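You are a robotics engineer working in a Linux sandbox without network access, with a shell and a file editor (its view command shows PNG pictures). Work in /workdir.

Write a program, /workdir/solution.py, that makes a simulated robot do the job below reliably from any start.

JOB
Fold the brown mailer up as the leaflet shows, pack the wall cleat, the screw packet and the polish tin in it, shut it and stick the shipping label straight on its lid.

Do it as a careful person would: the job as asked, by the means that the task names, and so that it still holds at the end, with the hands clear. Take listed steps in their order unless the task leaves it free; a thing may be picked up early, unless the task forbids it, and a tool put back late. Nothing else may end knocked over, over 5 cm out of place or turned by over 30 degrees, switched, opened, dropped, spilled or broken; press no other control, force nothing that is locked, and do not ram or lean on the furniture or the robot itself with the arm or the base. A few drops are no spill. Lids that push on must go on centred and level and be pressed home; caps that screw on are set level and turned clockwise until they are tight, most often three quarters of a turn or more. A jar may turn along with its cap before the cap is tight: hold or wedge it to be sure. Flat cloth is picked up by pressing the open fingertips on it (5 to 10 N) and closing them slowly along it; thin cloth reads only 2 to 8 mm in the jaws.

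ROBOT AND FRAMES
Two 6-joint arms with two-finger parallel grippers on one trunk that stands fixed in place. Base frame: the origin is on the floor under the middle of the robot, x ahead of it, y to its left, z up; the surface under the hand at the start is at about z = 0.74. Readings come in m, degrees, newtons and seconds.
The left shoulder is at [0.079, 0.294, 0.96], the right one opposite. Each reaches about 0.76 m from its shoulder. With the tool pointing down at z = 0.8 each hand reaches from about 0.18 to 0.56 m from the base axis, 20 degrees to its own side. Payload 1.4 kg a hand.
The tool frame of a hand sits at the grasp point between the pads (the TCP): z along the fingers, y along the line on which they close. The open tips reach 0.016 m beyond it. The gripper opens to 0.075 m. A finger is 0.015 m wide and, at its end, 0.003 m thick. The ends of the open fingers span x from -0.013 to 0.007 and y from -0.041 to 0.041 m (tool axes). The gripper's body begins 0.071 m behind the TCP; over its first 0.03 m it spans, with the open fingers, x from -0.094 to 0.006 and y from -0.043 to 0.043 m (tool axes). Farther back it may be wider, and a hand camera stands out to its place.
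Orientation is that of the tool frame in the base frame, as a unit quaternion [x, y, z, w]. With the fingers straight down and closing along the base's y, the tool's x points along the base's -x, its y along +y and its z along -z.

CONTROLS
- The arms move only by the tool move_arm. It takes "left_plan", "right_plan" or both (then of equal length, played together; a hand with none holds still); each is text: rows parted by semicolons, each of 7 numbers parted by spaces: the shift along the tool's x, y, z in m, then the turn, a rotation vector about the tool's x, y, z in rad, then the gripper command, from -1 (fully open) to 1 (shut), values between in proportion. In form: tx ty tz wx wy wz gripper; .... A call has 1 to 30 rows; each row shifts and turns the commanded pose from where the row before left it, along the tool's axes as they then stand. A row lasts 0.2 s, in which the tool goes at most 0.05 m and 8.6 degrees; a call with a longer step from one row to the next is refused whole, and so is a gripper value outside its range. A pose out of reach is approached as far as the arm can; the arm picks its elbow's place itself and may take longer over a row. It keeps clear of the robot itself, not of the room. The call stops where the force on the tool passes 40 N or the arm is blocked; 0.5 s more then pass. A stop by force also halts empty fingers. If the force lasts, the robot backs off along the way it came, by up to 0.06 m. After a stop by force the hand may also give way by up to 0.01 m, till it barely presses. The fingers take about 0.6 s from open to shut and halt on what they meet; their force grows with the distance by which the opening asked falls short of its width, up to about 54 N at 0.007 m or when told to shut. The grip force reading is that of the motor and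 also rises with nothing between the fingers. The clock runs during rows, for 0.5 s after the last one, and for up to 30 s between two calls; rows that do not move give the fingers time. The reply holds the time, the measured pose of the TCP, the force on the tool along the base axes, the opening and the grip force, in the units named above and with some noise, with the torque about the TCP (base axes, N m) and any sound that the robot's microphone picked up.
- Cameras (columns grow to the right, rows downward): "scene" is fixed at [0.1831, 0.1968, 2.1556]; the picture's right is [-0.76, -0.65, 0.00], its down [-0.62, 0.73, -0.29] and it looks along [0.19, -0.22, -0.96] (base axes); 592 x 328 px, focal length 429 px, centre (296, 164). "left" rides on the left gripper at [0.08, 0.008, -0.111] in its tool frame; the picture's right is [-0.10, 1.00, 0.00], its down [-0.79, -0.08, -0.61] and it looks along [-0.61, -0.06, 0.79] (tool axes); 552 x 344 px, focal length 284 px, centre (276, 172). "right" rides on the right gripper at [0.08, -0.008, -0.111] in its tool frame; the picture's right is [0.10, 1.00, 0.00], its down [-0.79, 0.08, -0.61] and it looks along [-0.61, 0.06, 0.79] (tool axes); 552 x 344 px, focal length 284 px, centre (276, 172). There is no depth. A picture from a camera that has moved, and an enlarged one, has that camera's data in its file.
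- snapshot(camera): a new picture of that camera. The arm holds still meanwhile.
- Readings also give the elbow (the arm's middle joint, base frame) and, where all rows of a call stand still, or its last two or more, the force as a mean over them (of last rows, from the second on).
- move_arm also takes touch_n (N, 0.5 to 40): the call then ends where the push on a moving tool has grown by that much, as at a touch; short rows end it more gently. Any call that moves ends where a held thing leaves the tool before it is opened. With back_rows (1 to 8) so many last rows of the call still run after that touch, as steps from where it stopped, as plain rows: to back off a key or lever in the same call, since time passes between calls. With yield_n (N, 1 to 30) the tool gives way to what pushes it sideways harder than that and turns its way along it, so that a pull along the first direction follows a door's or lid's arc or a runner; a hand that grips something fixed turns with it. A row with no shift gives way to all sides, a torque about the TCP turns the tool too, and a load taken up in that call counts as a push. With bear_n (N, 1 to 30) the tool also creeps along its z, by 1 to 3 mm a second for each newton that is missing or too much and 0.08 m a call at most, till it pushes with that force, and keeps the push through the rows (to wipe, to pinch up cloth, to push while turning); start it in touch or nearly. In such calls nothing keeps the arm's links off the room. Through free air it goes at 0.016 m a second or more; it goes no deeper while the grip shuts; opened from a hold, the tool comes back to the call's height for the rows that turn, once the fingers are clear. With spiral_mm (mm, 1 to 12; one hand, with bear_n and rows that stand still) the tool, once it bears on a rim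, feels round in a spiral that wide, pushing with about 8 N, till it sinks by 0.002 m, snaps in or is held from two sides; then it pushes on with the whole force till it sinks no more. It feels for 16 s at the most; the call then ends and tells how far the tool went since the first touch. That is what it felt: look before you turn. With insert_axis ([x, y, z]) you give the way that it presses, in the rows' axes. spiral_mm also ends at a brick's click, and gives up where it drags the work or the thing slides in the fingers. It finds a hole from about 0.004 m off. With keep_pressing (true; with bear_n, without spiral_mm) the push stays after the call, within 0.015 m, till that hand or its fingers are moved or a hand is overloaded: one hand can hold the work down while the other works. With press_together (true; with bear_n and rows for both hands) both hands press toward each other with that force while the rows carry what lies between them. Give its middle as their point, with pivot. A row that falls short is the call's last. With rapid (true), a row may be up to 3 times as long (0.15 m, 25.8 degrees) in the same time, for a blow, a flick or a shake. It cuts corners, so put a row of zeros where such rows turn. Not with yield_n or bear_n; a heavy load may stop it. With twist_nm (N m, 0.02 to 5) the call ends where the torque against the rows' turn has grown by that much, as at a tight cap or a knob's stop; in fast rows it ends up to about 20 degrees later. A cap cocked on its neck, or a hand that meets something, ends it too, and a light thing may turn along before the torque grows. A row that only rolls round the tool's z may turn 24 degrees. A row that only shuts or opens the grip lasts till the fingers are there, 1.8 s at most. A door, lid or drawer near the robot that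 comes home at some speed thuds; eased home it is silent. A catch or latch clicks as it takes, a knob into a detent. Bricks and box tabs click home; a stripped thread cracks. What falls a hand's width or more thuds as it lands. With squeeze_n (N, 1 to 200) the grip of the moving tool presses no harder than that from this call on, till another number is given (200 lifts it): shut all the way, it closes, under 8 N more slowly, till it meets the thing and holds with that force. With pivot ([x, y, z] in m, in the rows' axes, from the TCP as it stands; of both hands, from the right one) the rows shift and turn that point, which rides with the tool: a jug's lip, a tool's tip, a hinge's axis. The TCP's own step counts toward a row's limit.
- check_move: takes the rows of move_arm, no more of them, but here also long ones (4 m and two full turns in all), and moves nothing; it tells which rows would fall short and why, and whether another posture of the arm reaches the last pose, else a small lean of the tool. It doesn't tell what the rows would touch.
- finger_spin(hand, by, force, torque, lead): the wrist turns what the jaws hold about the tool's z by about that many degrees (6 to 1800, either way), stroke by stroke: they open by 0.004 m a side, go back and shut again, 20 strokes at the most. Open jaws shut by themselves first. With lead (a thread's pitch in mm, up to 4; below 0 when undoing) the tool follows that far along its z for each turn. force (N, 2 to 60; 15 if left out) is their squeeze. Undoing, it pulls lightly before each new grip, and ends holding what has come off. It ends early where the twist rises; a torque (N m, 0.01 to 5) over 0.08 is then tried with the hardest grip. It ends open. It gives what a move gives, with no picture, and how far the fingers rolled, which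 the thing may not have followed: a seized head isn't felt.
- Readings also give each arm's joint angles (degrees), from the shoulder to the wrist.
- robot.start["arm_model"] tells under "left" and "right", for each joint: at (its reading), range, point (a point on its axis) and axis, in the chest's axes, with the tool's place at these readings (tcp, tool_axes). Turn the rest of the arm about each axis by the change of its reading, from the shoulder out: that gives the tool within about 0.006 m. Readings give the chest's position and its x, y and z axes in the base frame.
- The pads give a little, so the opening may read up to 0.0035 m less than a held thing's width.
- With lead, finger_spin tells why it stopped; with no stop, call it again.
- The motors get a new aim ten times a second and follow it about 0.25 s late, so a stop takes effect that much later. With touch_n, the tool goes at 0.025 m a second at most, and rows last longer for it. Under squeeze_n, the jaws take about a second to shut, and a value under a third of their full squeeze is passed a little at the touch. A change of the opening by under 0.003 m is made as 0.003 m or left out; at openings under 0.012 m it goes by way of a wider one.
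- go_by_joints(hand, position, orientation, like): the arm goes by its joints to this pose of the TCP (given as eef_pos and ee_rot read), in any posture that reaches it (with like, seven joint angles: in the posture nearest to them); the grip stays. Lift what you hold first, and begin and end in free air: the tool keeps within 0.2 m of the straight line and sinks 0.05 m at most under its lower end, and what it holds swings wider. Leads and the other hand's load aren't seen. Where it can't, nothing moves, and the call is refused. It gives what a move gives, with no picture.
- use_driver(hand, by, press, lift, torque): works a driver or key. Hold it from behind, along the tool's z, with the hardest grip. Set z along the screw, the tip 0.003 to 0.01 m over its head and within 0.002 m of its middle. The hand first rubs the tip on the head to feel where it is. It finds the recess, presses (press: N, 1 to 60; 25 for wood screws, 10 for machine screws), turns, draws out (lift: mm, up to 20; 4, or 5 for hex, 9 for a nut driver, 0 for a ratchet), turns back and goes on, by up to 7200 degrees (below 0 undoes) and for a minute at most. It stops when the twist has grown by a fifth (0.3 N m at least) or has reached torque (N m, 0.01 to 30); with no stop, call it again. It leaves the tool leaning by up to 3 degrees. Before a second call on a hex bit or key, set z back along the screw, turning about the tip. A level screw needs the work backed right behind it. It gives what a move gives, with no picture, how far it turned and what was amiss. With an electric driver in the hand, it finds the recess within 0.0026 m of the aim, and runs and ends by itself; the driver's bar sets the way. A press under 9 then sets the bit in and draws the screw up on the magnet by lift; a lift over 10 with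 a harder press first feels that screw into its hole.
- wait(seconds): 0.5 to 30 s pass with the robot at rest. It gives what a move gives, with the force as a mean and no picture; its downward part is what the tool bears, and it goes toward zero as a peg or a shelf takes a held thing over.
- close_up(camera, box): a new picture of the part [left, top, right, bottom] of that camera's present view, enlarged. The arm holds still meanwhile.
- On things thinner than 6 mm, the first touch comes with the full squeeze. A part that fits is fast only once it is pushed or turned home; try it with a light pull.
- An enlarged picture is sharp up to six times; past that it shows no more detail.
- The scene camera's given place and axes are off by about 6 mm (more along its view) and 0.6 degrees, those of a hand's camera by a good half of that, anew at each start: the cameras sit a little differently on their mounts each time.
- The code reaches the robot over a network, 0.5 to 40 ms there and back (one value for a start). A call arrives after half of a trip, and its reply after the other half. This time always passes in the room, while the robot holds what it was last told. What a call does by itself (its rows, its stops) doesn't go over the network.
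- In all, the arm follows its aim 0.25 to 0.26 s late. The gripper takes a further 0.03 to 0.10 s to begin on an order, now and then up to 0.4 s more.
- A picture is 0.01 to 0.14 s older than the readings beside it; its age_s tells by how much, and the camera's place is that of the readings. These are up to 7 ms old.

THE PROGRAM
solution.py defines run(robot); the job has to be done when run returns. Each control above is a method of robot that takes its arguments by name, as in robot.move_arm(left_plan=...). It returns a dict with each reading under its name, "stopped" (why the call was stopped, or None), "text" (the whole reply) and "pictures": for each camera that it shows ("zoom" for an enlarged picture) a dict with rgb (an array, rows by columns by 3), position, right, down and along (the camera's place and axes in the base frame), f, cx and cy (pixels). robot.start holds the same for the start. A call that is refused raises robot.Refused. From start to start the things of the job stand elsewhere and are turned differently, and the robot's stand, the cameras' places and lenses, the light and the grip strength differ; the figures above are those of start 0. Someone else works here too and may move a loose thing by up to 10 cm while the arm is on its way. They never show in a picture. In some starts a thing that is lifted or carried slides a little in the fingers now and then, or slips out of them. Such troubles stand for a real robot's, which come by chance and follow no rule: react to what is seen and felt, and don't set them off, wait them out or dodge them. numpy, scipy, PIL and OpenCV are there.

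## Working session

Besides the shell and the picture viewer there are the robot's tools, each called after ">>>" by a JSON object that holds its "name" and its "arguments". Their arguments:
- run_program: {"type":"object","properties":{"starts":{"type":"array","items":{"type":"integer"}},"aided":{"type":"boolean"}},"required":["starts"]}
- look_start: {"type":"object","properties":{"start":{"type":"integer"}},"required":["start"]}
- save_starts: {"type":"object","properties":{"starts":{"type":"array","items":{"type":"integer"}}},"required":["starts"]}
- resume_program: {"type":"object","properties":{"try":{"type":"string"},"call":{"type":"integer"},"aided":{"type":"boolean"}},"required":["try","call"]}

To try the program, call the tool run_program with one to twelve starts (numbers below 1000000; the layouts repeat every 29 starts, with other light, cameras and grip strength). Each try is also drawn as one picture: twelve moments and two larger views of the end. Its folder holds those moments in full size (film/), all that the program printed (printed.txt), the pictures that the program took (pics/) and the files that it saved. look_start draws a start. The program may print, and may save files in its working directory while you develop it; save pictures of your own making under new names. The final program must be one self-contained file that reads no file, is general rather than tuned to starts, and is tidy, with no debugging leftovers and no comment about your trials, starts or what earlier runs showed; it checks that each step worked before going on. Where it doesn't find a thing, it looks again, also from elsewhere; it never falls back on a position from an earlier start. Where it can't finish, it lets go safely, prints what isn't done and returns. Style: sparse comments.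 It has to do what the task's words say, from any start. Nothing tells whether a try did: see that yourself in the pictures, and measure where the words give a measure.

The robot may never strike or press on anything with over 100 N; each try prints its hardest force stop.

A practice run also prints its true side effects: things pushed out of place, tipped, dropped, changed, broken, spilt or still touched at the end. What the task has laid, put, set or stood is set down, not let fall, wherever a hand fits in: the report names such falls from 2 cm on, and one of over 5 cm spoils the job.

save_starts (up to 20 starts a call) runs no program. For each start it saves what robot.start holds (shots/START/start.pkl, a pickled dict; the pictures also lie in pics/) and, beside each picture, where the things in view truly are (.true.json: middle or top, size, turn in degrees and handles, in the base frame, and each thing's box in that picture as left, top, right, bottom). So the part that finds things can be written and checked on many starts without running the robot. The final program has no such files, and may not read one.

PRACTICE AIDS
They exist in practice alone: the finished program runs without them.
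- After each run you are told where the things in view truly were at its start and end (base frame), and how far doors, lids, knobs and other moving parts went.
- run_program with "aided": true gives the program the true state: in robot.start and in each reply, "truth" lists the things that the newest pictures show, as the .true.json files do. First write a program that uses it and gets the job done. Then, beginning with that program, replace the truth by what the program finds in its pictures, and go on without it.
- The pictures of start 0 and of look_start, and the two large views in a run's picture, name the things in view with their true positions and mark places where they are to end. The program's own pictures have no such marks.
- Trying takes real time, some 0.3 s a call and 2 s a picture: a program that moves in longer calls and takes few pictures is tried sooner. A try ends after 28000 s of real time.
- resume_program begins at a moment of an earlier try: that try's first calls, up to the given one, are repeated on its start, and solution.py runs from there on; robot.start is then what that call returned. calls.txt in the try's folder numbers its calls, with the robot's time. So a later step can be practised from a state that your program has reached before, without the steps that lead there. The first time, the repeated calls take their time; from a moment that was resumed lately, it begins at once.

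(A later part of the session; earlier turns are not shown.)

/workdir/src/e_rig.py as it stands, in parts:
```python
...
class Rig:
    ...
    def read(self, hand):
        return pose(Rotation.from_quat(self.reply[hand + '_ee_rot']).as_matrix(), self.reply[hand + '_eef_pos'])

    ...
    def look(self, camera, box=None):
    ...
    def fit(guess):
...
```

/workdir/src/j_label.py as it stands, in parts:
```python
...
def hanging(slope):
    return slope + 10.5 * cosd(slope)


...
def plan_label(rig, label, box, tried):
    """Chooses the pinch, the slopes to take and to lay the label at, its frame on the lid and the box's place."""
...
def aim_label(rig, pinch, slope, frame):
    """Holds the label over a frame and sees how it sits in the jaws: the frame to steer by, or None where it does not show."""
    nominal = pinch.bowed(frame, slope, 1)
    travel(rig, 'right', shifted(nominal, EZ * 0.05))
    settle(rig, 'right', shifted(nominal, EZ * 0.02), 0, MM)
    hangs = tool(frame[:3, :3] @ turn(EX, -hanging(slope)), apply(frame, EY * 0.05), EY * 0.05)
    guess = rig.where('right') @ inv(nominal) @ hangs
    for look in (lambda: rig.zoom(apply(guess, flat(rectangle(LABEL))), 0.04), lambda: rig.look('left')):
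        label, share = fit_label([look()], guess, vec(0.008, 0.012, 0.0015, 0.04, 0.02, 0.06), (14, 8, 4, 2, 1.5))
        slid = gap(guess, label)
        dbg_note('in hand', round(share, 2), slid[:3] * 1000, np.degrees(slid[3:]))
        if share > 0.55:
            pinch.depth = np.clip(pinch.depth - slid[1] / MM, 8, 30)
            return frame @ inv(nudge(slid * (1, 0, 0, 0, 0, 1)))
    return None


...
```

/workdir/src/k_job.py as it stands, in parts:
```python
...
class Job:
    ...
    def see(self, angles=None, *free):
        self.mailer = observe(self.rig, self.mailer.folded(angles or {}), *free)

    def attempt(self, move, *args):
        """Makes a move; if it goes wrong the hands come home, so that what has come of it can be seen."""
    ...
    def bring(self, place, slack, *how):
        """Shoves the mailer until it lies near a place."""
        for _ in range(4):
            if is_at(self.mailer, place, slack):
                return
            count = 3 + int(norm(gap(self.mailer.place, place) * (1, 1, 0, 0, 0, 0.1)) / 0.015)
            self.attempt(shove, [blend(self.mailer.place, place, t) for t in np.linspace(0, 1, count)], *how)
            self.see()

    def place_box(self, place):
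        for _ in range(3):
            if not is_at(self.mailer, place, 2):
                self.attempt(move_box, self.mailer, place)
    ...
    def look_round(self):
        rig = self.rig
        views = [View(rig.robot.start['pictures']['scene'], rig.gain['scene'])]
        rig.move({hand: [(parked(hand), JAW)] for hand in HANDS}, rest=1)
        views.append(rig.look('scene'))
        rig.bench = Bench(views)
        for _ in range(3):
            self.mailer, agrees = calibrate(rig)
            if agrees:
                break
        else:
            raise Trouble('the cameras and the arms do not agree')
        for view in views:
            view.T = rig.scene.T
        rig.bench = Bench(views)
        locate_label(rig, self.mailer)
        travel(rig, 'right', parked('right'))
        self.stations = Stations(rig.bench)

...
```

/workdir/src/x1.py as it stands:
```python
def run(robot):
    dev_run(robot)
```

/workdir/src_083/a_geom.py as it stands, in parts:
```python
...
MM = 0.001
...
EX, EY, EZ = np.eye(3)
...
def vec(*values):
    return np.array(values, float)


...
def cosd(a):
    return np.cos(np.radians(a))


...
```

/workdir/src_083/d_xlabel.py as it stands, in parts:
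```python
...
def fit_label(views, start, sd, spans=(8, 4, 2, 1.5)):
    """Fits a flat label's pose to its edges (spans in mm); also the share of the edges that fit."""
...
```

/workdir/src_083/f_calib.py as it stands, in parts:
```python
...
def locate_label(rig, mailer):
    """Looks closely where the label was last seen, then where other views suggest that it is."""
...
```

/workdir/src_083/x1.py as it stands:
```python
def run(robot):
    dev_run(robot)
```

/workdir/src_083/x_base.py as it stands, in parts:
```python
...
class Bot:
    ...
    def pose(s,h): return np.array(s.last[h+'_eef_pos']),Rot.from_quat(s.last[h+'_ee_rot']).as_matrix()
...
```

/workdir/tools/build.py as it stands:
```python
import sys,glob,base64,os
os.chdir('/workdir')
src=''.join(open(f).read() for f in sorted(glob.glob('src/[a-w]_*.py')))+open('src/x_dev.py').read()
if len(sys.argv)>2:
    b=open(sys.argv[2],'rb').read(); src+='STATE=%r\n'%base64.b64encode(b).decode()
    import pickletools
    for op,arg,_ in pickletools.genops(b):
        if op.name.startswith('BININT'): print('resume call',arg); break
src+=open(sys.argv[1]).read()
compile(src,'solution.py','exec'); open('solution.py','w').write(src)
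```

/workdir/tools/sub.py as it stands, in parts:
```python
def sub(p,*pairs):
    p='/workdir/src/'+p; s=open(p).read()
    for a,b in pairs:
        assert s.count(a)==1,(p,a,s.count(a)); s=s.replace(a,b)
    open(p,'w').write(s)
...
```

View /tmp/a.png

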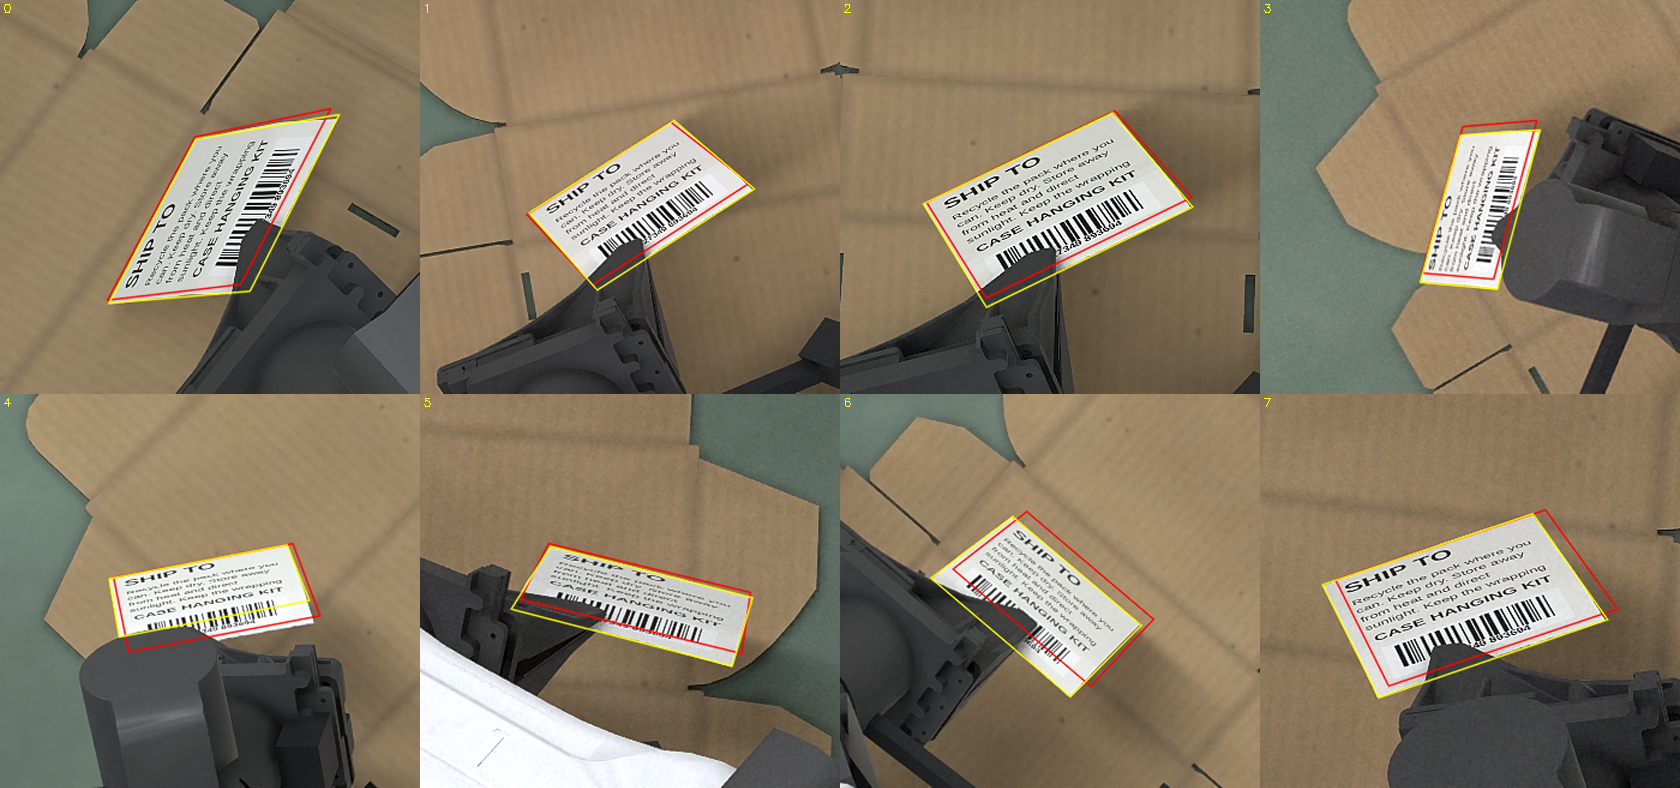

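```bash
cd /workdir && python3 - <<'E'
exec(open('tools/sub.py').read())
sub('j_label.py',('return slope + 10.5 * cosd(slope)','return slope + 8 * cosd(slope)'),
('''        label, share = fit_label([look()], guess, vec(0.008, 0.012, 0.0015, 0.04, 0.02, 0.06), (14, 8, 4, 2, 1.5))
''','''        view, sd = look(), vec(0.008, 0.012, 0.0001, 0.03, 0.002, 0.06)
        label, share = max((fit_label([view], guess @ pose(None, -EY * deeper), sd, (10, 6, 4, 2, 1.5)) for deeper in (0, 0.012)),
                           key=lambda fit: fit[1])
'''),
('pinch.depth - slid[1] / MM, 8, 30)','pinch.depth - slid[1] / MM, 8, 32)'))
sub('k_job.py',('''        rig = self.rig
        for _ in range(6):
            label = locate_label(rig, self.mailer)
            pinch, take, lay, spot, place = plan_label(rig, label, self.mailer.place)
''','''        rig, tried = self.rig, []
        for _ in range(7):
            label = locate_label(rig, self.mailer)
            pinch, take, lay, spot, place = plan_label(rig, label, self.mailer.place, tried)
'''),
('''                self.see()
            elif self.attempt(take_label, label, pinch, take):
''','''                self.see()
                continue
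            tried.append((pinch.roll, pinch.lean, take))
            if self.attempt(take_label, label, pinch, take):
'''))
E
cat src/g_fold.py
```

```text
# ---------------------------------------------------------------- folding

SETTING = 9  # seconds that a crease is held for it to keep most of its fold


class Side:
    """One hand's view of the mailer, in mm: u points from the middle to the hand's side, y to the lid, z up."""

    def __init__(self, rig, mailer, hand):
        self.rig, self.mailer, self.hand, self.s = rig, mailer, hand, -SIDE[hand]

    def at(self, u, y, z, panel='floor'):
        return self.mailer.at(self.s * u, y, z, panel)

    def facing(self, inward=0, away=0, yaw=0):
        """Hand axes: the fingers point inward and away by these angles; at yaw 0 they close along u."""
        R = turn(EY, self.s * inward) @ turn(EX, away) @ turn(EZ, self.s * yaw) @ axes(-EZ, -EY)
        return self.mailer.place[:3, :3] @ R

    def tip(self, R, u, y, z, out=0):
        """The pose with the fingertips' middle, or the point out mm toward the outer finger, at a place."""
        return tool(R, self.at(u, y, z), TIP + EY * SIDE[self.hand] * out * MM)

    def go(self, *path, **options):
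        self.rig.go(self.hand, *path, **options)

    def outward(self):
        """The fingertips' u."""
        return self.s * apply(inv(self.mailer.place) @ self.rig.where(self.hand), TIP)[0] / MM


def hold_down(side, R, u, y, z=2, force=16):
    rig, hand = side.rig, side.hand
    side.go((side.tip(R, u + 8, y + 6, 93 + z), 0), side.tip(R, u, y + 6, 40 + z), rest=1)
    T = side.tip(R, u, y, z)
    side.go(side.tip(R, u, y, 12 + z), T, step=0.012, rest=1)
    asked = force - 5
    for _ in range(3):
        side.go(rig.arm[hand].pushing(T, -EZ * asked), step=0.004, rest=2)
        missing = force + 2 - rig.force(hand)[2]
        if abs(missing) < 3:
            break
        asked += 0.7 * missing
    dbg('held', side)


class Flap:
    """A panel that lies flat, worked by one hand's outer finger. r is measured outward from its hinge."""

    def __init__(self, side, hinge, out, length, push=8):
        self.side, self.hinge, self.out, self.length, self.push = side, vec(*hinge), vec(*out), length, push
        self.yaw = 97  # the tip's lower corner leads

    def finger(self, r, z, lean, jaw, push=(0, 0)):
        side = self.side
        if self.out[0]:
            R, offset = side.facing(lean), jaw / 2
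        else:
            R, offset = side.facing(10, lean, self.yaw), -jaw / 2
        T = side.tip(R, *(self.hinge + r * self.out), z, offset)
        force = side.mailer.way(*(-push[0] * self.out * (side.s, 1)), push[1])
        return side.rig.arm[side.hand].pushing(T, force), jaw * MM

    def beyond(self):
        """How far outside the free edge the outer finger stands (mm)."""
        side = self.side
        off = apply(side.rig.where(side.hand), TIP) - apply(self.finger(self.length, 0, 12, 60)[0], TIP)
        return off @ side.mailer.way(*(self.out * (side.s, 1))) / MM

    def catch(self, low, tries=1):
        """Lifts the free edge with the finger's pad, far enough for it to stay off the table."""
        side, L = self.side, self.length
        side.go(self.finger(L + 7, 40, 12, 60), rest=1)
        side.go(self.finger(L + 7, 4, 12, 60), step=0.012)
        for left in range(tries)[::-1]:
            side.go(self.finger(L + 7, low, 12, 60), step=0.008, rest=1)
            dbg('down', side)
            side.go(self.finger(L, low, 12, 60, (self.push, 0)), step=0.01, rest=min(left, 2))
            dbg_note('beyond', low, self.beyond(), side.rig.force(side.hand))
            if not left or -10 < self.beyond() < 0.5:
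                break
            if self.beyond() > 0:  # the table's edge is in the way
                low += 1.3
            else:
                side.go(self.finger(L - 5, 6, 12, 60), self.finger(L + 7, 6, 12, 60), step=0.01)
                low -= 2.5
        side.go(self.finger(L, low + 20, 12, 60, (self.push, 0)), step=0.001)
        dbg('edge', side)
        side.go(*[self.finger(L * cosd(a), L * sind(a) - 4, 12, np.interp(a, (30, 60), (60, 36)),
                              (np.interp(a, (10, 50), (self.push, 4)), 0)) for a in range(20, 71, 10)], step=0.006)
        dbg('lifted', side)
        self.yaw = 88
        side.go(self.finger(L - 5, L - 5, 12, 50), self.finger(L + 12, 45, 12, 60), self.finger(L + 8, 4, 12, 60),
                step=0.015, rest=1)
        dbg('out', side)

    def sweep(self, start, end, grasp=15):
        """Carries the lifted edge on round the hinge."""
        path = []
        for a in np.linspace(start, end, 13):
            lean, jaw = np.interp(a, (20, 80), (12, 36)), np.interp(a, (30, 70), (60, 34))
            slope = max(a, 90 - lean)
            r, z = self.length * vec(cosd(a), sind(a)) - grasp * vec(cosd(slope), sind(slope))
            down = max(a - 80, 0)
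            path.append(self.finger(r, max(z, 4), lean, jaw, 4 * vec(cosd(down), -sind(down))))
        self.side.go(*path, step=0.008, rest=1)
        dbg('swept', self.side)

    def flatten(self):
        r = 22 - self.length
        self.side.go(self.finger(r, 16, 36, 34, (1, -5)), self.finger(r, 9, 36, 34, (0, -12)), step=0.008, rest=2)
        dbg('flat', self.side)
        self.side.go(self.finger(r + 3, 22, 36, 34))

    def leave(self):
        r = 22 - self.length
        self.side.go(self.finger(r + 20, 55, 36, 34), self.finger(r + 55, 90, 25, 34), step=0.02)
        dbg('free', self.side)


def lift_off(side):
    """Takes a holding finger off the floor, away from the front wall."""
    T = side.rig.where(side.hand)
    side.go(*[shifted(T, side.mailer.way(0, y, z) * MM) for y, z in ((0, 10), (12, 20), (14, 60), (10, 110))],
            step=0.015)
    side.go(parked(side.hand))


def withdraw(rig, *hands):
    rig.move({hand: [shifted(rig.goal(hand), EZ * 0.07), parked(hand)] for hand in hands})


def crease_back_ear(rig, mailer, hand):
    side, other = Side(rig, mailer, hand), Side(rig, mailer, OTHER[hand])
    hold_down(other, other.facing(20, 10), 42, 96)
    ear = Flap(side, (100.4, 96), (1, 0), 61)
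    ear.catch(-8)
    ear.sweep(20, 140)
    ear.flatten()
    ear.leave()
    withdraw(rig, *HANDS)


def on_ear(side, wall, pitch, spot, dz=0):
    """The pose that holds the standing back ear at a spot (mm along the wall, mm off it)."""
    y, z = turn(EZ, wall)[:2, :2] @ spot
    return side.tip(side.facing(0, pitch), 100, 65.6 + y, 1.5 + z + dz)


def expect_layers(side, layers, what):
    if not -2 < side.rig.width(side.hand) / MM - 3 * layers < 3:
        raise Trouble(f'the {side.hand} hand has not got {what}')


def pinch_ear(side, wall, spot, pitch=0):
    side.go((on_ear(side, wall, pitch, spot, 55), 0.035), rest=1)
    side.go(on_ear(side, wall, pitch, spot), step=0.02, rest=1)
    side.go((on_ear(side, wall, pitch, spot), 0), rest=4)
    expect_layers(side, 1, 'the back ear')


def swing_back_wall(side, taken, start, end, spot, pitch=0):
    side.go(*[on_ear(side, a, pitch + a - taken, spot, -2.5 * min(1, (a - taken) / 20))
              for a in np.linspace(start, end, 7)[1:]], step=0.008, rest=1)


def let_go(side, jaw=0.025, back=0.07):
    T = side.rig.goal(side.hand)
    side.go((T, jaw), rest=2)
    side.go(shifted(T, -T[:3, 2] * back), step=0.025)


def slide(rig, mailer, place, *hands):
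    shift = place @ inv(mailer.place)
    rig.move({hand: [shift @ rig.goal(hand)] for hand in hands}, step=0.012, swing=3, rest=1)
    mailer.place = place


def crease_back_wall(rig, mailer, place):
    """Also draws the blank to a place while both hands hold it."""
    right, left = Side(rig, mailer, 'right'), Side(rig, mailer, 'left')
    start, pitch = mailer.angles['back'], np.interp(mailer.place[0, 3], (0.275, 0.33), (-22, 0))
    pinch_ear(right, start, (11, 40), pitch)
    swing_back_wall(right, start, start, 48, (11, 40), pitch)
    pinch_ear(left, 48, (30, 38))
    slide(rig, mailer, place @ pose(None, vec(-6, -19, 0) * MM), *HANDS)  # the swings push the blank on by this much
    let_go(right)
    right.go(parked('right'))
    swing_back_wall(left, 48, 48, 94, (30, 38))
    rig.pause(SETTING)
    dbg('94', left)
    swing_back_wall(left, 48, 94, 50, (30, 38))
    let_go(left)
    left.go(parked('left'))


def crease_front_wall(rig, mailer, push):
    side, other = Side(rig, mailer, 'right'), Side(rig, mailer, 'left')
    hold_down(other, other.facing(24, -7, 78), 35, 38, force=21)
    wall = Flap(side, (28, -65.6), (0, -1), 68.7, push)
    wall.catch(-3.5, 7)
    wall.sweep(20, 147)
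    rig.pause(SETTING)
    dbg('set', side)
    wall.leave()
    withdraw(rig, *HANDS)


def crease_front_ear(rig, mailer, hand):
    side, other = Side(rig, mailer, hand), Side(rig, mailer, OTHER[hand])
    hold_down(other, other.facing(7, -5), 33, -48)
    frame = mailer.folded({'front': 89}).frames()['front']
    R = frame[:3, :3] @ turn(EZ, side.s * 20) @ axes(EY, side.s * EX)

    def jaws(u, far, near, y=-103, push=(0, 0)):
        T = tool(R, apply(frame, vec(side.s * u, y, (far + near) / 2) * MM))
        return rig.arm[hand].pushing(T, frame[:3, :3] @ vec(side.s * push[0], 0, push[1])), (far - near) * MM

    side.go(jaws(150, -22, -42, -150), rest=1)
    side.go(jaws(150, -22, -42), step=0.02, rest=1)
    dbg('behind', side)
    side.go(jaws(151, 12, -20, push=(0, 2)), jaws(139, 28, -18, push=(-1.5, 1)), jaws(120, 38, -14, push=(-2.5, 0)), step=0.008, rest=1)
    dbg('90', side)
    side.go(jaws(102, 42, -5, push=(-2.5, 0)), jaws(88, 38, 0, push=(-2, 0)), jaws(80, 28, 0, push=(-1.5, 0)), jaws(72, 20, 0), step=0.008, rest=1)
    dbg('150', side)
    side.go(jaws(72, 4, 4), rest=5, squeeze_n=18)
    dbg('shut', side)
    expect_layers(side, 2.3, 'the front ear flat on its wall')
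    side.go(jaws(72, 22, 0), rest=1, squeeze_n=200)
    dbg('open', side)
    side.go(jaws(76, 34, 0, -120), jaws(84, 36, -2, -145), jaws(100, 40, -10, -165), step=0.012)
    dbg('free', side)
    side.go(parked(hand))
    lift_off(other)


def roll_side_wall(rig, mailer, hand):
    side, other = Side(rig, mailer, hand), Side(rig, mailer, OTHER[hand])
    level = rig.goal(other.hand)

    def far(u, z, lean, away, jaw=0, push=(0, 0)):
        T = side.tip(side.facing(lean, away), u, -8, z, -jaw / 2)
        return rig.arm[hand].pushing(T, mailer.way(side.s * push[0], 0, push[1])), jaw * MM

    def spot(outer, inner, d=50):
        half = (outer + inner) / 2
        return (vec(103.3, 1.5) + 69.1 * vec(cosd(outer), sind(outer)) + 6.7 * vec(cosd(half), sind(half))
                + d * vec(cosd(inner), sind(inner)) + 4 * vec(sind(inner), -cosd(inner)))

    side.go(far(262, 90, 32, 10))
    for tilt in (9, 12, 15):  # the other hand tips the blank, so that the finger gets under its edge
        side.go(far(264, 10, 32, 10), step=0.02)
        other.go(about(other.at(103, 0, 0), mailer.way(0, other.s), tilt) @ level, swing=2, rest=1)
        dbg('tilted', side)
        side.go(far(231, 10, 32, 10), step=0.01, rest=1)
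        dbg('under', side)
        if side.outward() < 236.5:
            break
    other.go(level, swing=2, rest=1)

    def rolled(outer, inner, d, lean, away, jaw, force=2):
        return far(*spot(outer, inner, d), lean, away, jaw, force * vec(-sind(inner), min(cosd(inner), 0)))

    side.go(far(218, 28, 32, 12, push=(-1, 0)), rolled(35, 60, 48, 32, 16, 20), rolled(55, 80, 42, 32, 20, 40),
            rolled(75, 102, 38, 28, 25, 60), rolled(92, 125, 38, 22, 27, 72), step=0.008, rest=1)
    dbg('90', side)
    side.go(rolled(92, 150, 38, 16, 27, 72, 3), rolled(92, 170, 38, 13, 27, 72, 3), step=0.008, rest=1)
    dbg('168', side)
    side.go(rolled(90, 190, 38, 10, 27, 66, 4), rolled(90, 210, 42, 5, 27, 58, 4), rolled(90, 228, 50, 0, 27, 52, 4),
            step=0.008, rest=1)
    dbg('228', side)
    side.go(far(75, 26, 0, 27, 42), far(88, 24, 0, 27, 22), step=0.008, rest=1)
    dbg('250', side)
    clicks = rig.clicks
    for z in (27, 32, 36):
        side.go(far(94, z, 0, 27, 22), far(100, z, 0, 27, 0), rest=5, squeeze_n=200)
        dbg('shut', side)
        if rig.width(hand) < 0.006:
            raise Trouble(f'the {hand} wall has not rolled over')
        if rig.width(hand) < 0.012:
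            side.go(far(100, z, 0, 27, 0), rest=1, squeeze_n=12)
            side.go(far(100, 12, 0, 27, 0), step=0.002, rest=1)  # the pads draw the tabs into their slots
            dbg('drag', side)
        if rig.clicks > clicks:
            break
        side.go((rig.goal(hand), 0.02), rest=2)
    else:
        raise Trouble(f'the tabs of the {hand} wall do not click home')
    side.go(shifted(rig.where(hand), EZ * MM), rest=2, squeeze_n=200)
    dbg('hold', side)


def astride(side, panel, u, y, far, near, lean, push=(0, 0)):
    """Pose and jaw width for fingers that lie along a standing panel, far and near mm inside of its outer face."""
    frame = side.mailer.frames()[panel]
    down = 1 if panel == 'front' else -1
    R = frame[:3, :3] @ turn(EZ, side.s * down * lean) @ axes(down * EY, side.s * EX)
    T = tool(R, apply(frame, vec(side.s * u, y, (far + near) / 2) * MM))
    return side.rig.arm[side.hand].pushing(T, frame[:3, :3] @ vec(side.s * push[0], 0, push[1])), (far - near) * MM


def crease_wing(rig, mailer, hand):
    side, other = Side(rig, mailer, hand), Side(rig, mailer, OTHER[hand])
    other.go(astride(other, 'lid', 120, 335, 24, -21, 50))
    other.go(astride(other, 'lid', 55, 280, 24, -21, 50), step=0.02, rest=1)
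    other.go(astride(other, 'lid', 55, 280, 1.5, 1.5, 50), rest=4)
    dbg('held', other)
    expect_layers(other, 1, 'the lid')

    def jaws(u, far, near, y=205, push=(0, 0)):
        return astride(side, 'lid', u, y, far, near, 60, push)

    side.go(jaws(190, -15, -35, 240))
    side.go(jaws(140, -15, -35), step=0.02, rest=1)
    dbg('behind', side)
    side.go(jaws(141, 12, -20, push=(0, 2)), jaws(131, 28, -18, push=(-1.5, 1)), jaws(112, 38, -14, push=(-2.5, 0)), step=0.008, rest=1)
    dbg('90', side)
    side.go(jaws(94, 42, -6, push=(-3, 0)), jaws(80, 38, -2, push=(-2.5, 0)), jaws(72, 28, -2, push=(-1.5, 0)), jaws(62, 20, -2), step=0.008, rest=1)
    dbg('150', side)
    side.go(jaws(62, 4, 4), rest=8, squeeze_n=25)
    dbg('shut', side)
    expect_layers(side, 2, 'the wing flat on the lid')
    side.go(jaws(62, 24, -4), rest=1, squeeze_n=200)
    side.go(jaws(80, 42, -6), jaws(105, 48, -8, 215), jaws(160, 48, -8, 245), step=0.012)
    dbg('free', side)
    side.go(parked(hand))
    let_go(other, 0.04, 0.085)
    other.go(parked(other.hand))


def grip_wall(side):
    R = side.facing(0, 27)
    side.go((side.tip(R, 100, -40, 110), 0.04))
    side.go(side.tip(R, 100, -8, 35), step=0.02, rest=1)
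    side.go((side.tip(R, 100, -8, 35), 0), rest=4)
    expect_layers(side, 3, 'the side wall')
```

```bash
cd /workdir && cat src/i_shut.py
```

```text
# ---------------------------------------------------------------- shutting

def grip_front(side):
    R = side.facing(40, 0, 88)
    side.go((side.tip(R, 130, -75, 130), 0.04), side.tip(R, 85, -66, 95))
    side.go(side.tip(R, 50, -65.6, 45), step=0.02, rest=1)
    side.go((side.tip(R, 50, -65.6, 45), 0), rest=4)
    expect_layers(side, 1, 'the front wall')


def crease_tuck(rig, mailer):
    """Holds the tuck and swings the lid back under it, which folds it further than the wrist could."""
    side, other = Side(rig, mailer, 'right'), Side(rig, mailer, 'left')
    grip_front(other)
    anchor = rig.goal('left')

    def pinch(lid, tuck, u=24, y=287, jaw=0):
        bent = Side(rig, mailer.folded({'lid': lid, 'tuck': tuck}), 'right')
        return astride(bent, 'tuck', u, y, 1.5 + jaw / 2, 1.5 - jaw / 2, 35)

    def bend(*stages):
        pushes = [mailer.way(0, cosd(lid), sind(lid)) * force for lid, _, force in stages]
        rig.move({'right': [rig.arm['right'].pushing(pinch(*stage[:2])[0], push) for stage, push in zip(stages, pushes)],
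                  'left': [rig.arm['left'].pushing(anchor, -push) for push in pushes]}, step=0.01, swing=5, rest=1)
        dbl(stages[-1], side, other)

    start = max(mailer.angles['lid'], 0) + 2, mailer.angles['tuck']
    side.go(pinch(*start, 135, 305, 55))
    side.go(pinch(*start, 70, 292, 55), pinch(*start, jaw=55), step=0.025, rest=1)
    side.go(pinch(*start), rest=4)
    expect_layers(side, 1, 'the tuck')
    bend((-5, 25, 0), (-12, 55, 1.5), (-22, 85, 2.5))
    bend((-35, 105, 3), (-45, 125, 3.5))
    bend((-52, 135, 4), (-57, 140, 4))
    rig.pause(SETTING)
    expect_layers(side, 1, 'the tuck')
    bend((-45, 127, 2), (-30, 110, 1), (-15, 95, 0), (-3, 84, -0.5))
    rig.pause(4)
    side.go(pinch(-3, 84, jaw=22), rest=2)
    side.go(pinch(-3, 84, 55, 342, 22), step=0.02)
    let_go(other, 0.035, 0.07)
    rig.move({hand: [parked(hand)] for hand in HANDS})


def shut_lid(rig, mailer):
    """The left hand brings the lid down from behind; the right one blocks the box, then keeps the tuck in."""
    left, right = Side(rig, mailer, 'left'), Side(rig, mailer, 'right')
    extra = {hand: np.zeros(3) for hand in HANDS}
    held = {}

    def on_lid(lid, force, r=88):
        R = left.facing(np.interp(lid, (-20, 50), (32, 36)), np.interp(lid, (-20, 50), (8, -8)), 88)
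        T = tool(R, mailer.folded({'lid': lid}).at(-10, 134.5 + r, -3, 'lid'))
        return T, mailer.way(0, -cosd(lid), -sind(lid)) * force

    def in_front(y, z, force=0, u=0):
        return right.tip(right.facing(3, 44, 88), u, y, z), mailer.way(0, force)

    def follow(**paths):
        """Plays the paths, then makes up for what the soft wrists give."""
        for _ in range(3):
            rig.move({hand: [shifted(rig.arm[hand].pushing(*stage), extra[hand]) for stage in path]
                      for hand, path in paths.items()}, step=0.008, rest=2)
            held.update({hand: path[-1] for hand, path in paths.items()})
            if rig.force('left')[2] > 14:
                raise Trouble('the lid is blocked')
            off = {hand: apply(T, TIP) - apply(rig.where(hand), TIP) for hand, (T, _) in held.items()}
            if max(map(norm, off.values())) < 4 * MM:
                break
            for hand in held:
                extra[hand] += 0.8 * off[hand]
            paths = {hand: [stage] for hand, stage in held.items()}
        dbl('', right, left, extra)

    start = on_lid(-40, 0, 100)[0]
    rig.move({'left': [(shifted(start, mailer.way(-140, -20, 40) * MM), 0), shifted(start, EZ * 0.02), start],
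              'right': [(in_front(-90, 130, u=160)[0], 0), in_front(-90, 90)[0], in_front(-88, 50, u=-8)[0]]}, rest=1)
    extra['right'] = settle(rig, 'right', in_front(-81, 47, u=-8)[0], 0, 3 * MM)
    follow(left=[on_lid(-20, 0, 105), on_lid(0, 1, 105), on_lid(20, 1.5, 100), on_lid(35, 2, 94), on_lid(52, 2.5)],
           right=[in_front(-73, 47, u=-8)])
    rig.pause(5)
    follow(right=[in_front(-80, 58), in_front(-95, 85), in_front(-95, 120), in_front(-72, 158)])
    follow(right=[in_front(-60, 135), in_front(-48, 107, 3)])
    follow(left=[on_lid(63, 3)], right=[in_front(-52, 87, 3)])
    follow(left=[on_lid(76, 3)], right=[in_front(-62, 85, 1.5)])
    right.go(in_front(-85, 105, u=45)[0], step=0.012)
    left.go(*[shifted(rig.arm['left'].pushing(*on_lid(*stage)), extra['left']) for stage in ((83, 4), (92, 8))], step=0.006)
    if apply(rig.where('left'), TIP)[2] > TABLE + 0.078:
        raise Trouble('the lid does not go all the way down')
    withdraw(rig, 'right')
    rig.pause(SETTING)
    dbl('', right, left, extra)
    withdraw(rig, 'left')


def is_shut(rig, mailer):
    """Looks across the box from its side: no card may show where an open lid would be."""
    travel(rig, 'left', tool(leaning(-70, 15), mailer.at(-285, -70, 275), rig.arm['left'].camera[:3, 3]), None, JAW)
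    view = rig.look('left')
    travel(rig, 'left', parked('left'))
    shows = [np.mean(card_evidence(view, np.array([mailer.folded({'lid': lid}).at(u, y, 0, 'lid') for u in (72, 86)
                                                   for y in (230, 242, 254)])) > 0) for lid in (0, 20, 40, 55, 70)]
    dbg_note('lid shows', *shows)
    return max(shows) < 0.6
```

```bash
cd /workdir && python3 tools/build.py src/x1.py && python3 -m pyflakes solution.py 2>/dev/null | head
```

```text
(no output)
```

>>> {"name": "run_program", "arguments": {"starts": [0,1,4,6,9,12,14,17,20,23,25,28], "aided": true}}

```text
start 0: the program ran to its end; ended at 438 s after 246 calls; force stops 0; side effects: none; picture: runs/086_start0/film.png
truly, at the start (base frame, m): brown mailer middle [0.421, -0.071, 0.741], turned -73.0 degrees; wall cleat middle [0.398, 0.234, 0.748], turned -96.0 degrees; brown mailer inside top [0.425, -0.07, 0.743], turned -73.0 degrees; screw packet middle [0.592, 0.203, 0.748], turned -143.0 degrees; polish tin middle [0.391, 0.313, 0.748], turned -163.0 degrees; shipping label middle [0.534, -0.397, 0.815], turned -81.0 degrees; brown mailer front wall middle [0.325, -0.099, 0.741], turned to 0.0 degrees (shut 90.0, open 0.0); brown mailer left inner wall middle [0.36, 0.133, 0.741], turned to 0.0 degrees (shut 90.0, open 0.0); brown mailer left wall top middle [0.371, 0.098, 0.741], turned to 0.0 degrees (shut 90.0, open 0.0); brown mailer right front ear middle [0.364, -0.223, 0.741], turned to -0.0 degrees (shut 90.0, open 0.0); brown mailer left outer wall middle [0.381, 0.061, 0.741], turned to 0.0 degrees (shut 90.0, open 0.0); brown mailer left front ear middle [0.289, 0.025, 0.741], turned to -0.0 degrees (shut 90.0, open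 0.0); brown mailer right outer wall middle [0.461, -0.203, 0.741], turned to 0.0 degrees (shut 90.0, open 0.0); brown mailer left back ear middle [0.478, 0.081, 0.741], turned to 0.0 degrees (shut 90.0, open 0.0); brown mailer right wall top middle [0.471, -0.239, 0.741], turned to 0.0 degrees (shut 90.0, open 0.0); brown mailer back wall middle [0.517, -0.042, 0.741], turned to -0.0 degrees (shut 90.0, open 0.0)
truly, at the end (base frame, m): brown mailer middle [0.402, -0.024, 0.741], turned -100.0 degrees; wall cleat middle [0.492, 0.357, 0.748], turned -90.0 degrees; brown mailer inside top [0.406, -0.024, 0.743], turned -100.0 degrees; screw packet middle [0.512, 0.285, 0.748], turned -91.0 degrees; polish tin middle [0.391, 0.313, 0.748], turned -163.0 degrees; shipping label middle [0.534, -0.397, 0.815], turned -81.0 degrees; brown mailer right inner wall middle [0.364, -0.233, 0.742], turned to -0.0 degrees (shut 90.0, open 0.0); brown mailer right front ear middle [0.31, -0.138, 0.774], turned to -0.2 degrees (shut 90.0, open 0.0); brown mailer right wall top middle [0.37, -0.196, 0.742], turned to -0.0 degrees (shut 90.0, open 0.0); brown mailer left front ear middle [0.357, 0.116, 0.774], turned to -0.4 degrees (shut 90.0, open 0.0); brown mailer right outer wall middle [0.377, -0.159, 0.742], turned to 0.5 degrees (shut 90.0, open 0.0); brown mailer left inner wall middle [0.441, 0.186, 0.742], turned to -0.0 degrees (shut 90.0, open 0.0); brown mailer right back ear middle [0.453, -0.134, 0.786], turned to 90.1 degrees (shut 90.0, open 0.0); brown mailer left wall top middle [0.434, 0.149, 0.742], turned to 1.2 degrees (shut 90.0, open 0.0); brown mailer right lid wing middle [0.542, -0.169, 0.832], turned to 0.3 degrees (shut 90.0, open 0.0); brown mailer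 left outer wall middle [0.427, 0.112, 0.742], turned to 0.0 degrees (shut 90.0, open 0.0)
truly, parts that move: brown mailer front wall turns from 90 (shut) to 0 (open) degrees: 0 at the start, -0.1 to 141 on the way, 83.4 at the end; brown mailer left inner wall turns from 90 (shut) to 0 (open) degrees: 0 at the start, -0.1 to 0 on the way, -0 at the end; brown mailer left wall top turns from 90 (shut) to 0 (open) degrees: 0 at the start, -0.1 to 1.3 on the way, 1.2 at the end; brown mailer right front ear turns from 90 (shut) to 0 (open) degrees: -0 at the start, -12.5 to 0.2 on the way, -0.2 at the end; brown mailer left outer wall turns from 90 (shut) to 0 (open) degrees: 0 at the start, -1.3 to 0.2 on the way, 0 at the end; brown mailer left front ear turns from 90 (shut) to 0 (open) degrees: -0 at the start, -12.5 to 12 on the way, -0.4 at the end; brown mailer right outer wall turns from 90 (shut) to 0 (open) degrees: 0 at the start, 0 to 0.5 on the way, 0.5 at the end; brown mailer left back ear turns from 90 (shut) to 0 (open) degrees: 0 at the start, 0 to 172 on the way, 89 at the end
FAILED fold_front 243 Trouble('the left front ear does not get folded')

start 1: the program ran to its end; ended at 436 s after 239 calls; force stops 0; side effects: none; picture: runs/086_start1/film.png
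truly, at the start (base frame, m): brown mailer middle [0.402, 0.041, 0.741], turned -125.0 degrees; wall cleat middle [0.414, 0.364, 0.748], turned 1.0 degrees; brown mailer inside top [0.405, 0.038, 0.743], turned -125.0 degrees; screw packet middle [0.501, 0.396, 0.748], turned -149.0 degrees; polish tin middle [0.586, 0.308, 0.748], turned 84.0 degrees; shipping label middle [0.479, -0.401, 0.815], turned -53.0 degrees; brown mailer right front ear middle [0.246, -0.009, 0.741], turned to -0.0 degrees (shut 90.0, open 0.0); brown mailer right outer wall middle [0.322, -0.072, 0.741], turned to 0.0 degrees (shut 90.0, open 0.0); brown mailer right wall top middle [0.301, -0.104, 0.741], turned to 0.0 degrees (shut 90.0, open 0.0); brown mailer right inner wall middle [0.279, -0.134, 0.741], turned to 0.0 degrees (shut 90.0, open 0.0); brown mailer left front ear middle [0.395, 0.203, 0.741], turned to -0.0 degrees (shut 90.0, open 0.0); brown mailer front wall middle [0.32, 0.098, 0.741], turned to 0.0 degrees (shut 90.0, open 0.0); brown mailer right back ear middle [0.408, -0.122, 0.741], turned to 0.0 degrees (shut 90.0, open 0.0); brown mailer left wall top middle [0.502, 0.185, 0.741], turned to 0.0 degrees (shut 90.0, open 0.0); brown mailer left inner wall middle [0.524, 0.215, 0.741], turned to 0.0 degrees (shut 90.0, open 0.0); brown mailer left outer wall middle [0.481, 0.154, 0.741], turned to 0.0 degrees (shut 90.0, open 0.0)
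truly, at the end (base frame, m): brown mailer middle [0.407, -0.031, 0.741], turned -100.0 degrees; wall cleat middle [0.414, 0.364, 0.748], turned 1.0 degrees; brown mailer inside top [0.411, -0.032, 0.743], turned -100.0 degrees; screw packet middle [0.502, 0.351, 0.748], turned -149.0 degrees; polish tin middle [0.586, 0.308, 0.748], turned 84.0 degrees; shipping label middle [0.479, -0.401, 0.815], turned -53.0 degrees; brown mailer right inner wall middle [0.369, -0.241, 0.742], turned to 0.0 degrees (shut 90.0, open 0.0); brown mailer right front ear middle [0.313, -0.145, 0.774], turned to -5.6 degrees (shut 90.0, open 0.0); brown mailer right wall top middle [0.375, -0.204, 0.742], turned to 0.1 degrees (shut 90.0, open 0.0); brown mailer right outer wall middle [0.382, -0.167, 0.742], turned to 0.2 degrees (shut 90.0, open 0.0); brown mailer left front ear middle [0.363, 0.109, 0.775], turned to -0.2 degrees (shut 90.0, open 0.0); label feeder middle [0.505, -0.381, 0.777], turned -53.0 degrees; brown mailer right back ear middle [0.458, -0.142, 0.786], turned to 90.5 degrees (shut 90.0, open 0.0); brown mailer left inner wall middle [0.446, 0.179, 0.742], turned to -0.0 degrees (shut 90.0, open 0.0); brown mailer left wall top middle [0.439, 0.142, 0.742], turned to 0.9 degrees (shut 90.0, open 0.0); brown mailer right lid wing middle [0.548, -0.177, 0.831], turned to 0.1 degrees (shut 90.0, open 0.0)
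truly, parts that move: brown mailer right front ear turns from 90 (shut) to 0 (open) degrees: -0 at the start, -17.8 to 0.1 on the way, -5.6 at the end; brown mailer right outer wall turns from 90 (shut) to 0 (open) degrees: 0 at the start, 0 to 0.6 on the way, 0.2 at the end; brown mailer right wall top turns from 90 (shut) to 0 (open) degrees: 0 at the start, 0 to 0.2 on the way, 0.1 at the end; brown mailer right inner wall turns from 90 (shut) to 0 (open) degrees: 0 at the start, 0 to 0.1 on the way, 0 at the end; brown mailer left front ear turns from 90 (shut) to 0 (open) degrees: -0 at the start, -17.8 to 11.1 on the way, -0.2 at the end; brown mailer front wall turns from 90 (shut) to 0 (open) degrees: 0 at the start, 0 to 142.9 on the way, 84.5 at the end; brown mailer right back ear turns from 90 (shut) to 0 (open) degrees: 0 at the start, 0 to 172 on the way, 90.5 at the end; brown mailer left wall top turns from 90 (shut) to 0 (open) degrees: 0 at the start, 0 to 1.5 on the way, 0.9 at the end
FAILED fold_front 236 Trouble('the left front ear does not get folded')

start 4: the program ran to its end; ended at 314 s after 300 calls; force stops 0; side effects: none; picture: runs/086_start4/film.png
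truly, at the start (base frame, m): brown mailer middle [0.292, -0.035, 0.741], turned -84.0 degrees; wall cleat middle [0.231, 0.339, 0.748], turned 93.0 degrees; brown mailer inside top [0.296, -0.034, 0.743], turned -84.0 degrees; screw packet middle [0.437, 0.225, 0.748], turned 112.0 degrees; polish tin middle [0.393, 0.343, 0.748], turned -48.0 degrees; shipping label middle [0.402, -0.331, 0.815], turned -116.0 degrees; brown mailer right outer wall middle [0.306, -0.172, 0.741], turned to 0.0 degrees (shut 90.0, open 0.0); brown mailer back wall middle [0.392, -0.025, 0.741], turned to -0.0 degrees (shut 90.0, open 0.0); brown mailer right back ear middle [0.404, -0.153, 0.741], turned to 0.0 degrees (shut 90.0, open 0.0); brown mailer right wall top middle [0.31, -0.21, 0.741], turned to 0.0 degrees (shut 90.0, open 0.0); brown mailer front wall middle [0.193, -0.045, 0.741], turned to 0.0 degrees (shut 90.0, open 0.0); brown mailer right front ear middle [0.207, -0.174, 0.741], turned to -0.0 degrees (shut 90.0, open 0.0); brown mailer right inner wall middle [0.314, -0.247, 0.741], turned to 0.0 degrees (shut 90.0, open 0.0); brown mailer left inner wall middle [0.27, 0.177, 0.741], turned to 0.0 degrees (shut 90.0, open 0.0); brown mailer left wall top middle [0.274, 0.14, 0.741], turned to 0.0 degrees (shut 90.0, open 0.0); brown mailer right lid wing middle [0.503, -0.132, 0.741], turned to 0.0 degrees (shut 90.0, open 0.0)
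truly, at the end (base frame, m): brown mailer middle [0.292, -0.035, 0.741], turned -84.0 degrees; wall cleat middle [0.276, 0.303, 0.748], turned 89.0 degrees; brown mailer inside top [0.296, -0.034, 0.743], turned -84.0 degrees; screw packet middle [0.472, 0.356, 0.748], turned 91.0 degrees; polish tin middle [0.393, 0.343, 0.748], turned -48.0 degrees; shipping label middle [0.402, -0.331, 0.815], turned -116.0 degrees; brown mailer right inner wall middle [0.314, -0.247, 0.741], turned to 0.0 degrees (shut 90.0, open 0.0); label feeder middle [0.432, -0.345, 0.777], turned -116.0 degrees; brown mailer right wall top middle [0.31, -0.21, 0.741], turned to 0.0 degrees (shut 90.0, open 0.0); brown mailer left inner wall middle [0.27, 0.177, 0.741], turned to 0.0 degrees (shut 90.0, open 0.0); brown mailer right outer wall middle [0.306, -0.172, 0.741], turned to 0.0 degrees (shut 90.0, open 0.0); brown mailer right front ear middle [0.207, -0.174, 0.741], turned to -0.0 degrees (shut 90.0, open 0.0); brown mailer left wall top middle [0.274, 0.14, 0.741], turned to 0.0 degrees (shut 90.0, open 0.0); brown mailer right back ear middle [0.404, -0.153, 0.741], turned to 0.0 degrees (shut 90.0, open 0.0); brown mailer left outer wall middle [0.278, 0.102, 0.741], turned to 0.0 degrees (shut 90.0, open 0.0); fence lock lever middle [0.54, 0.51, 0.935], turned to -0.0 degrees (shut 0.0, open 75.0)
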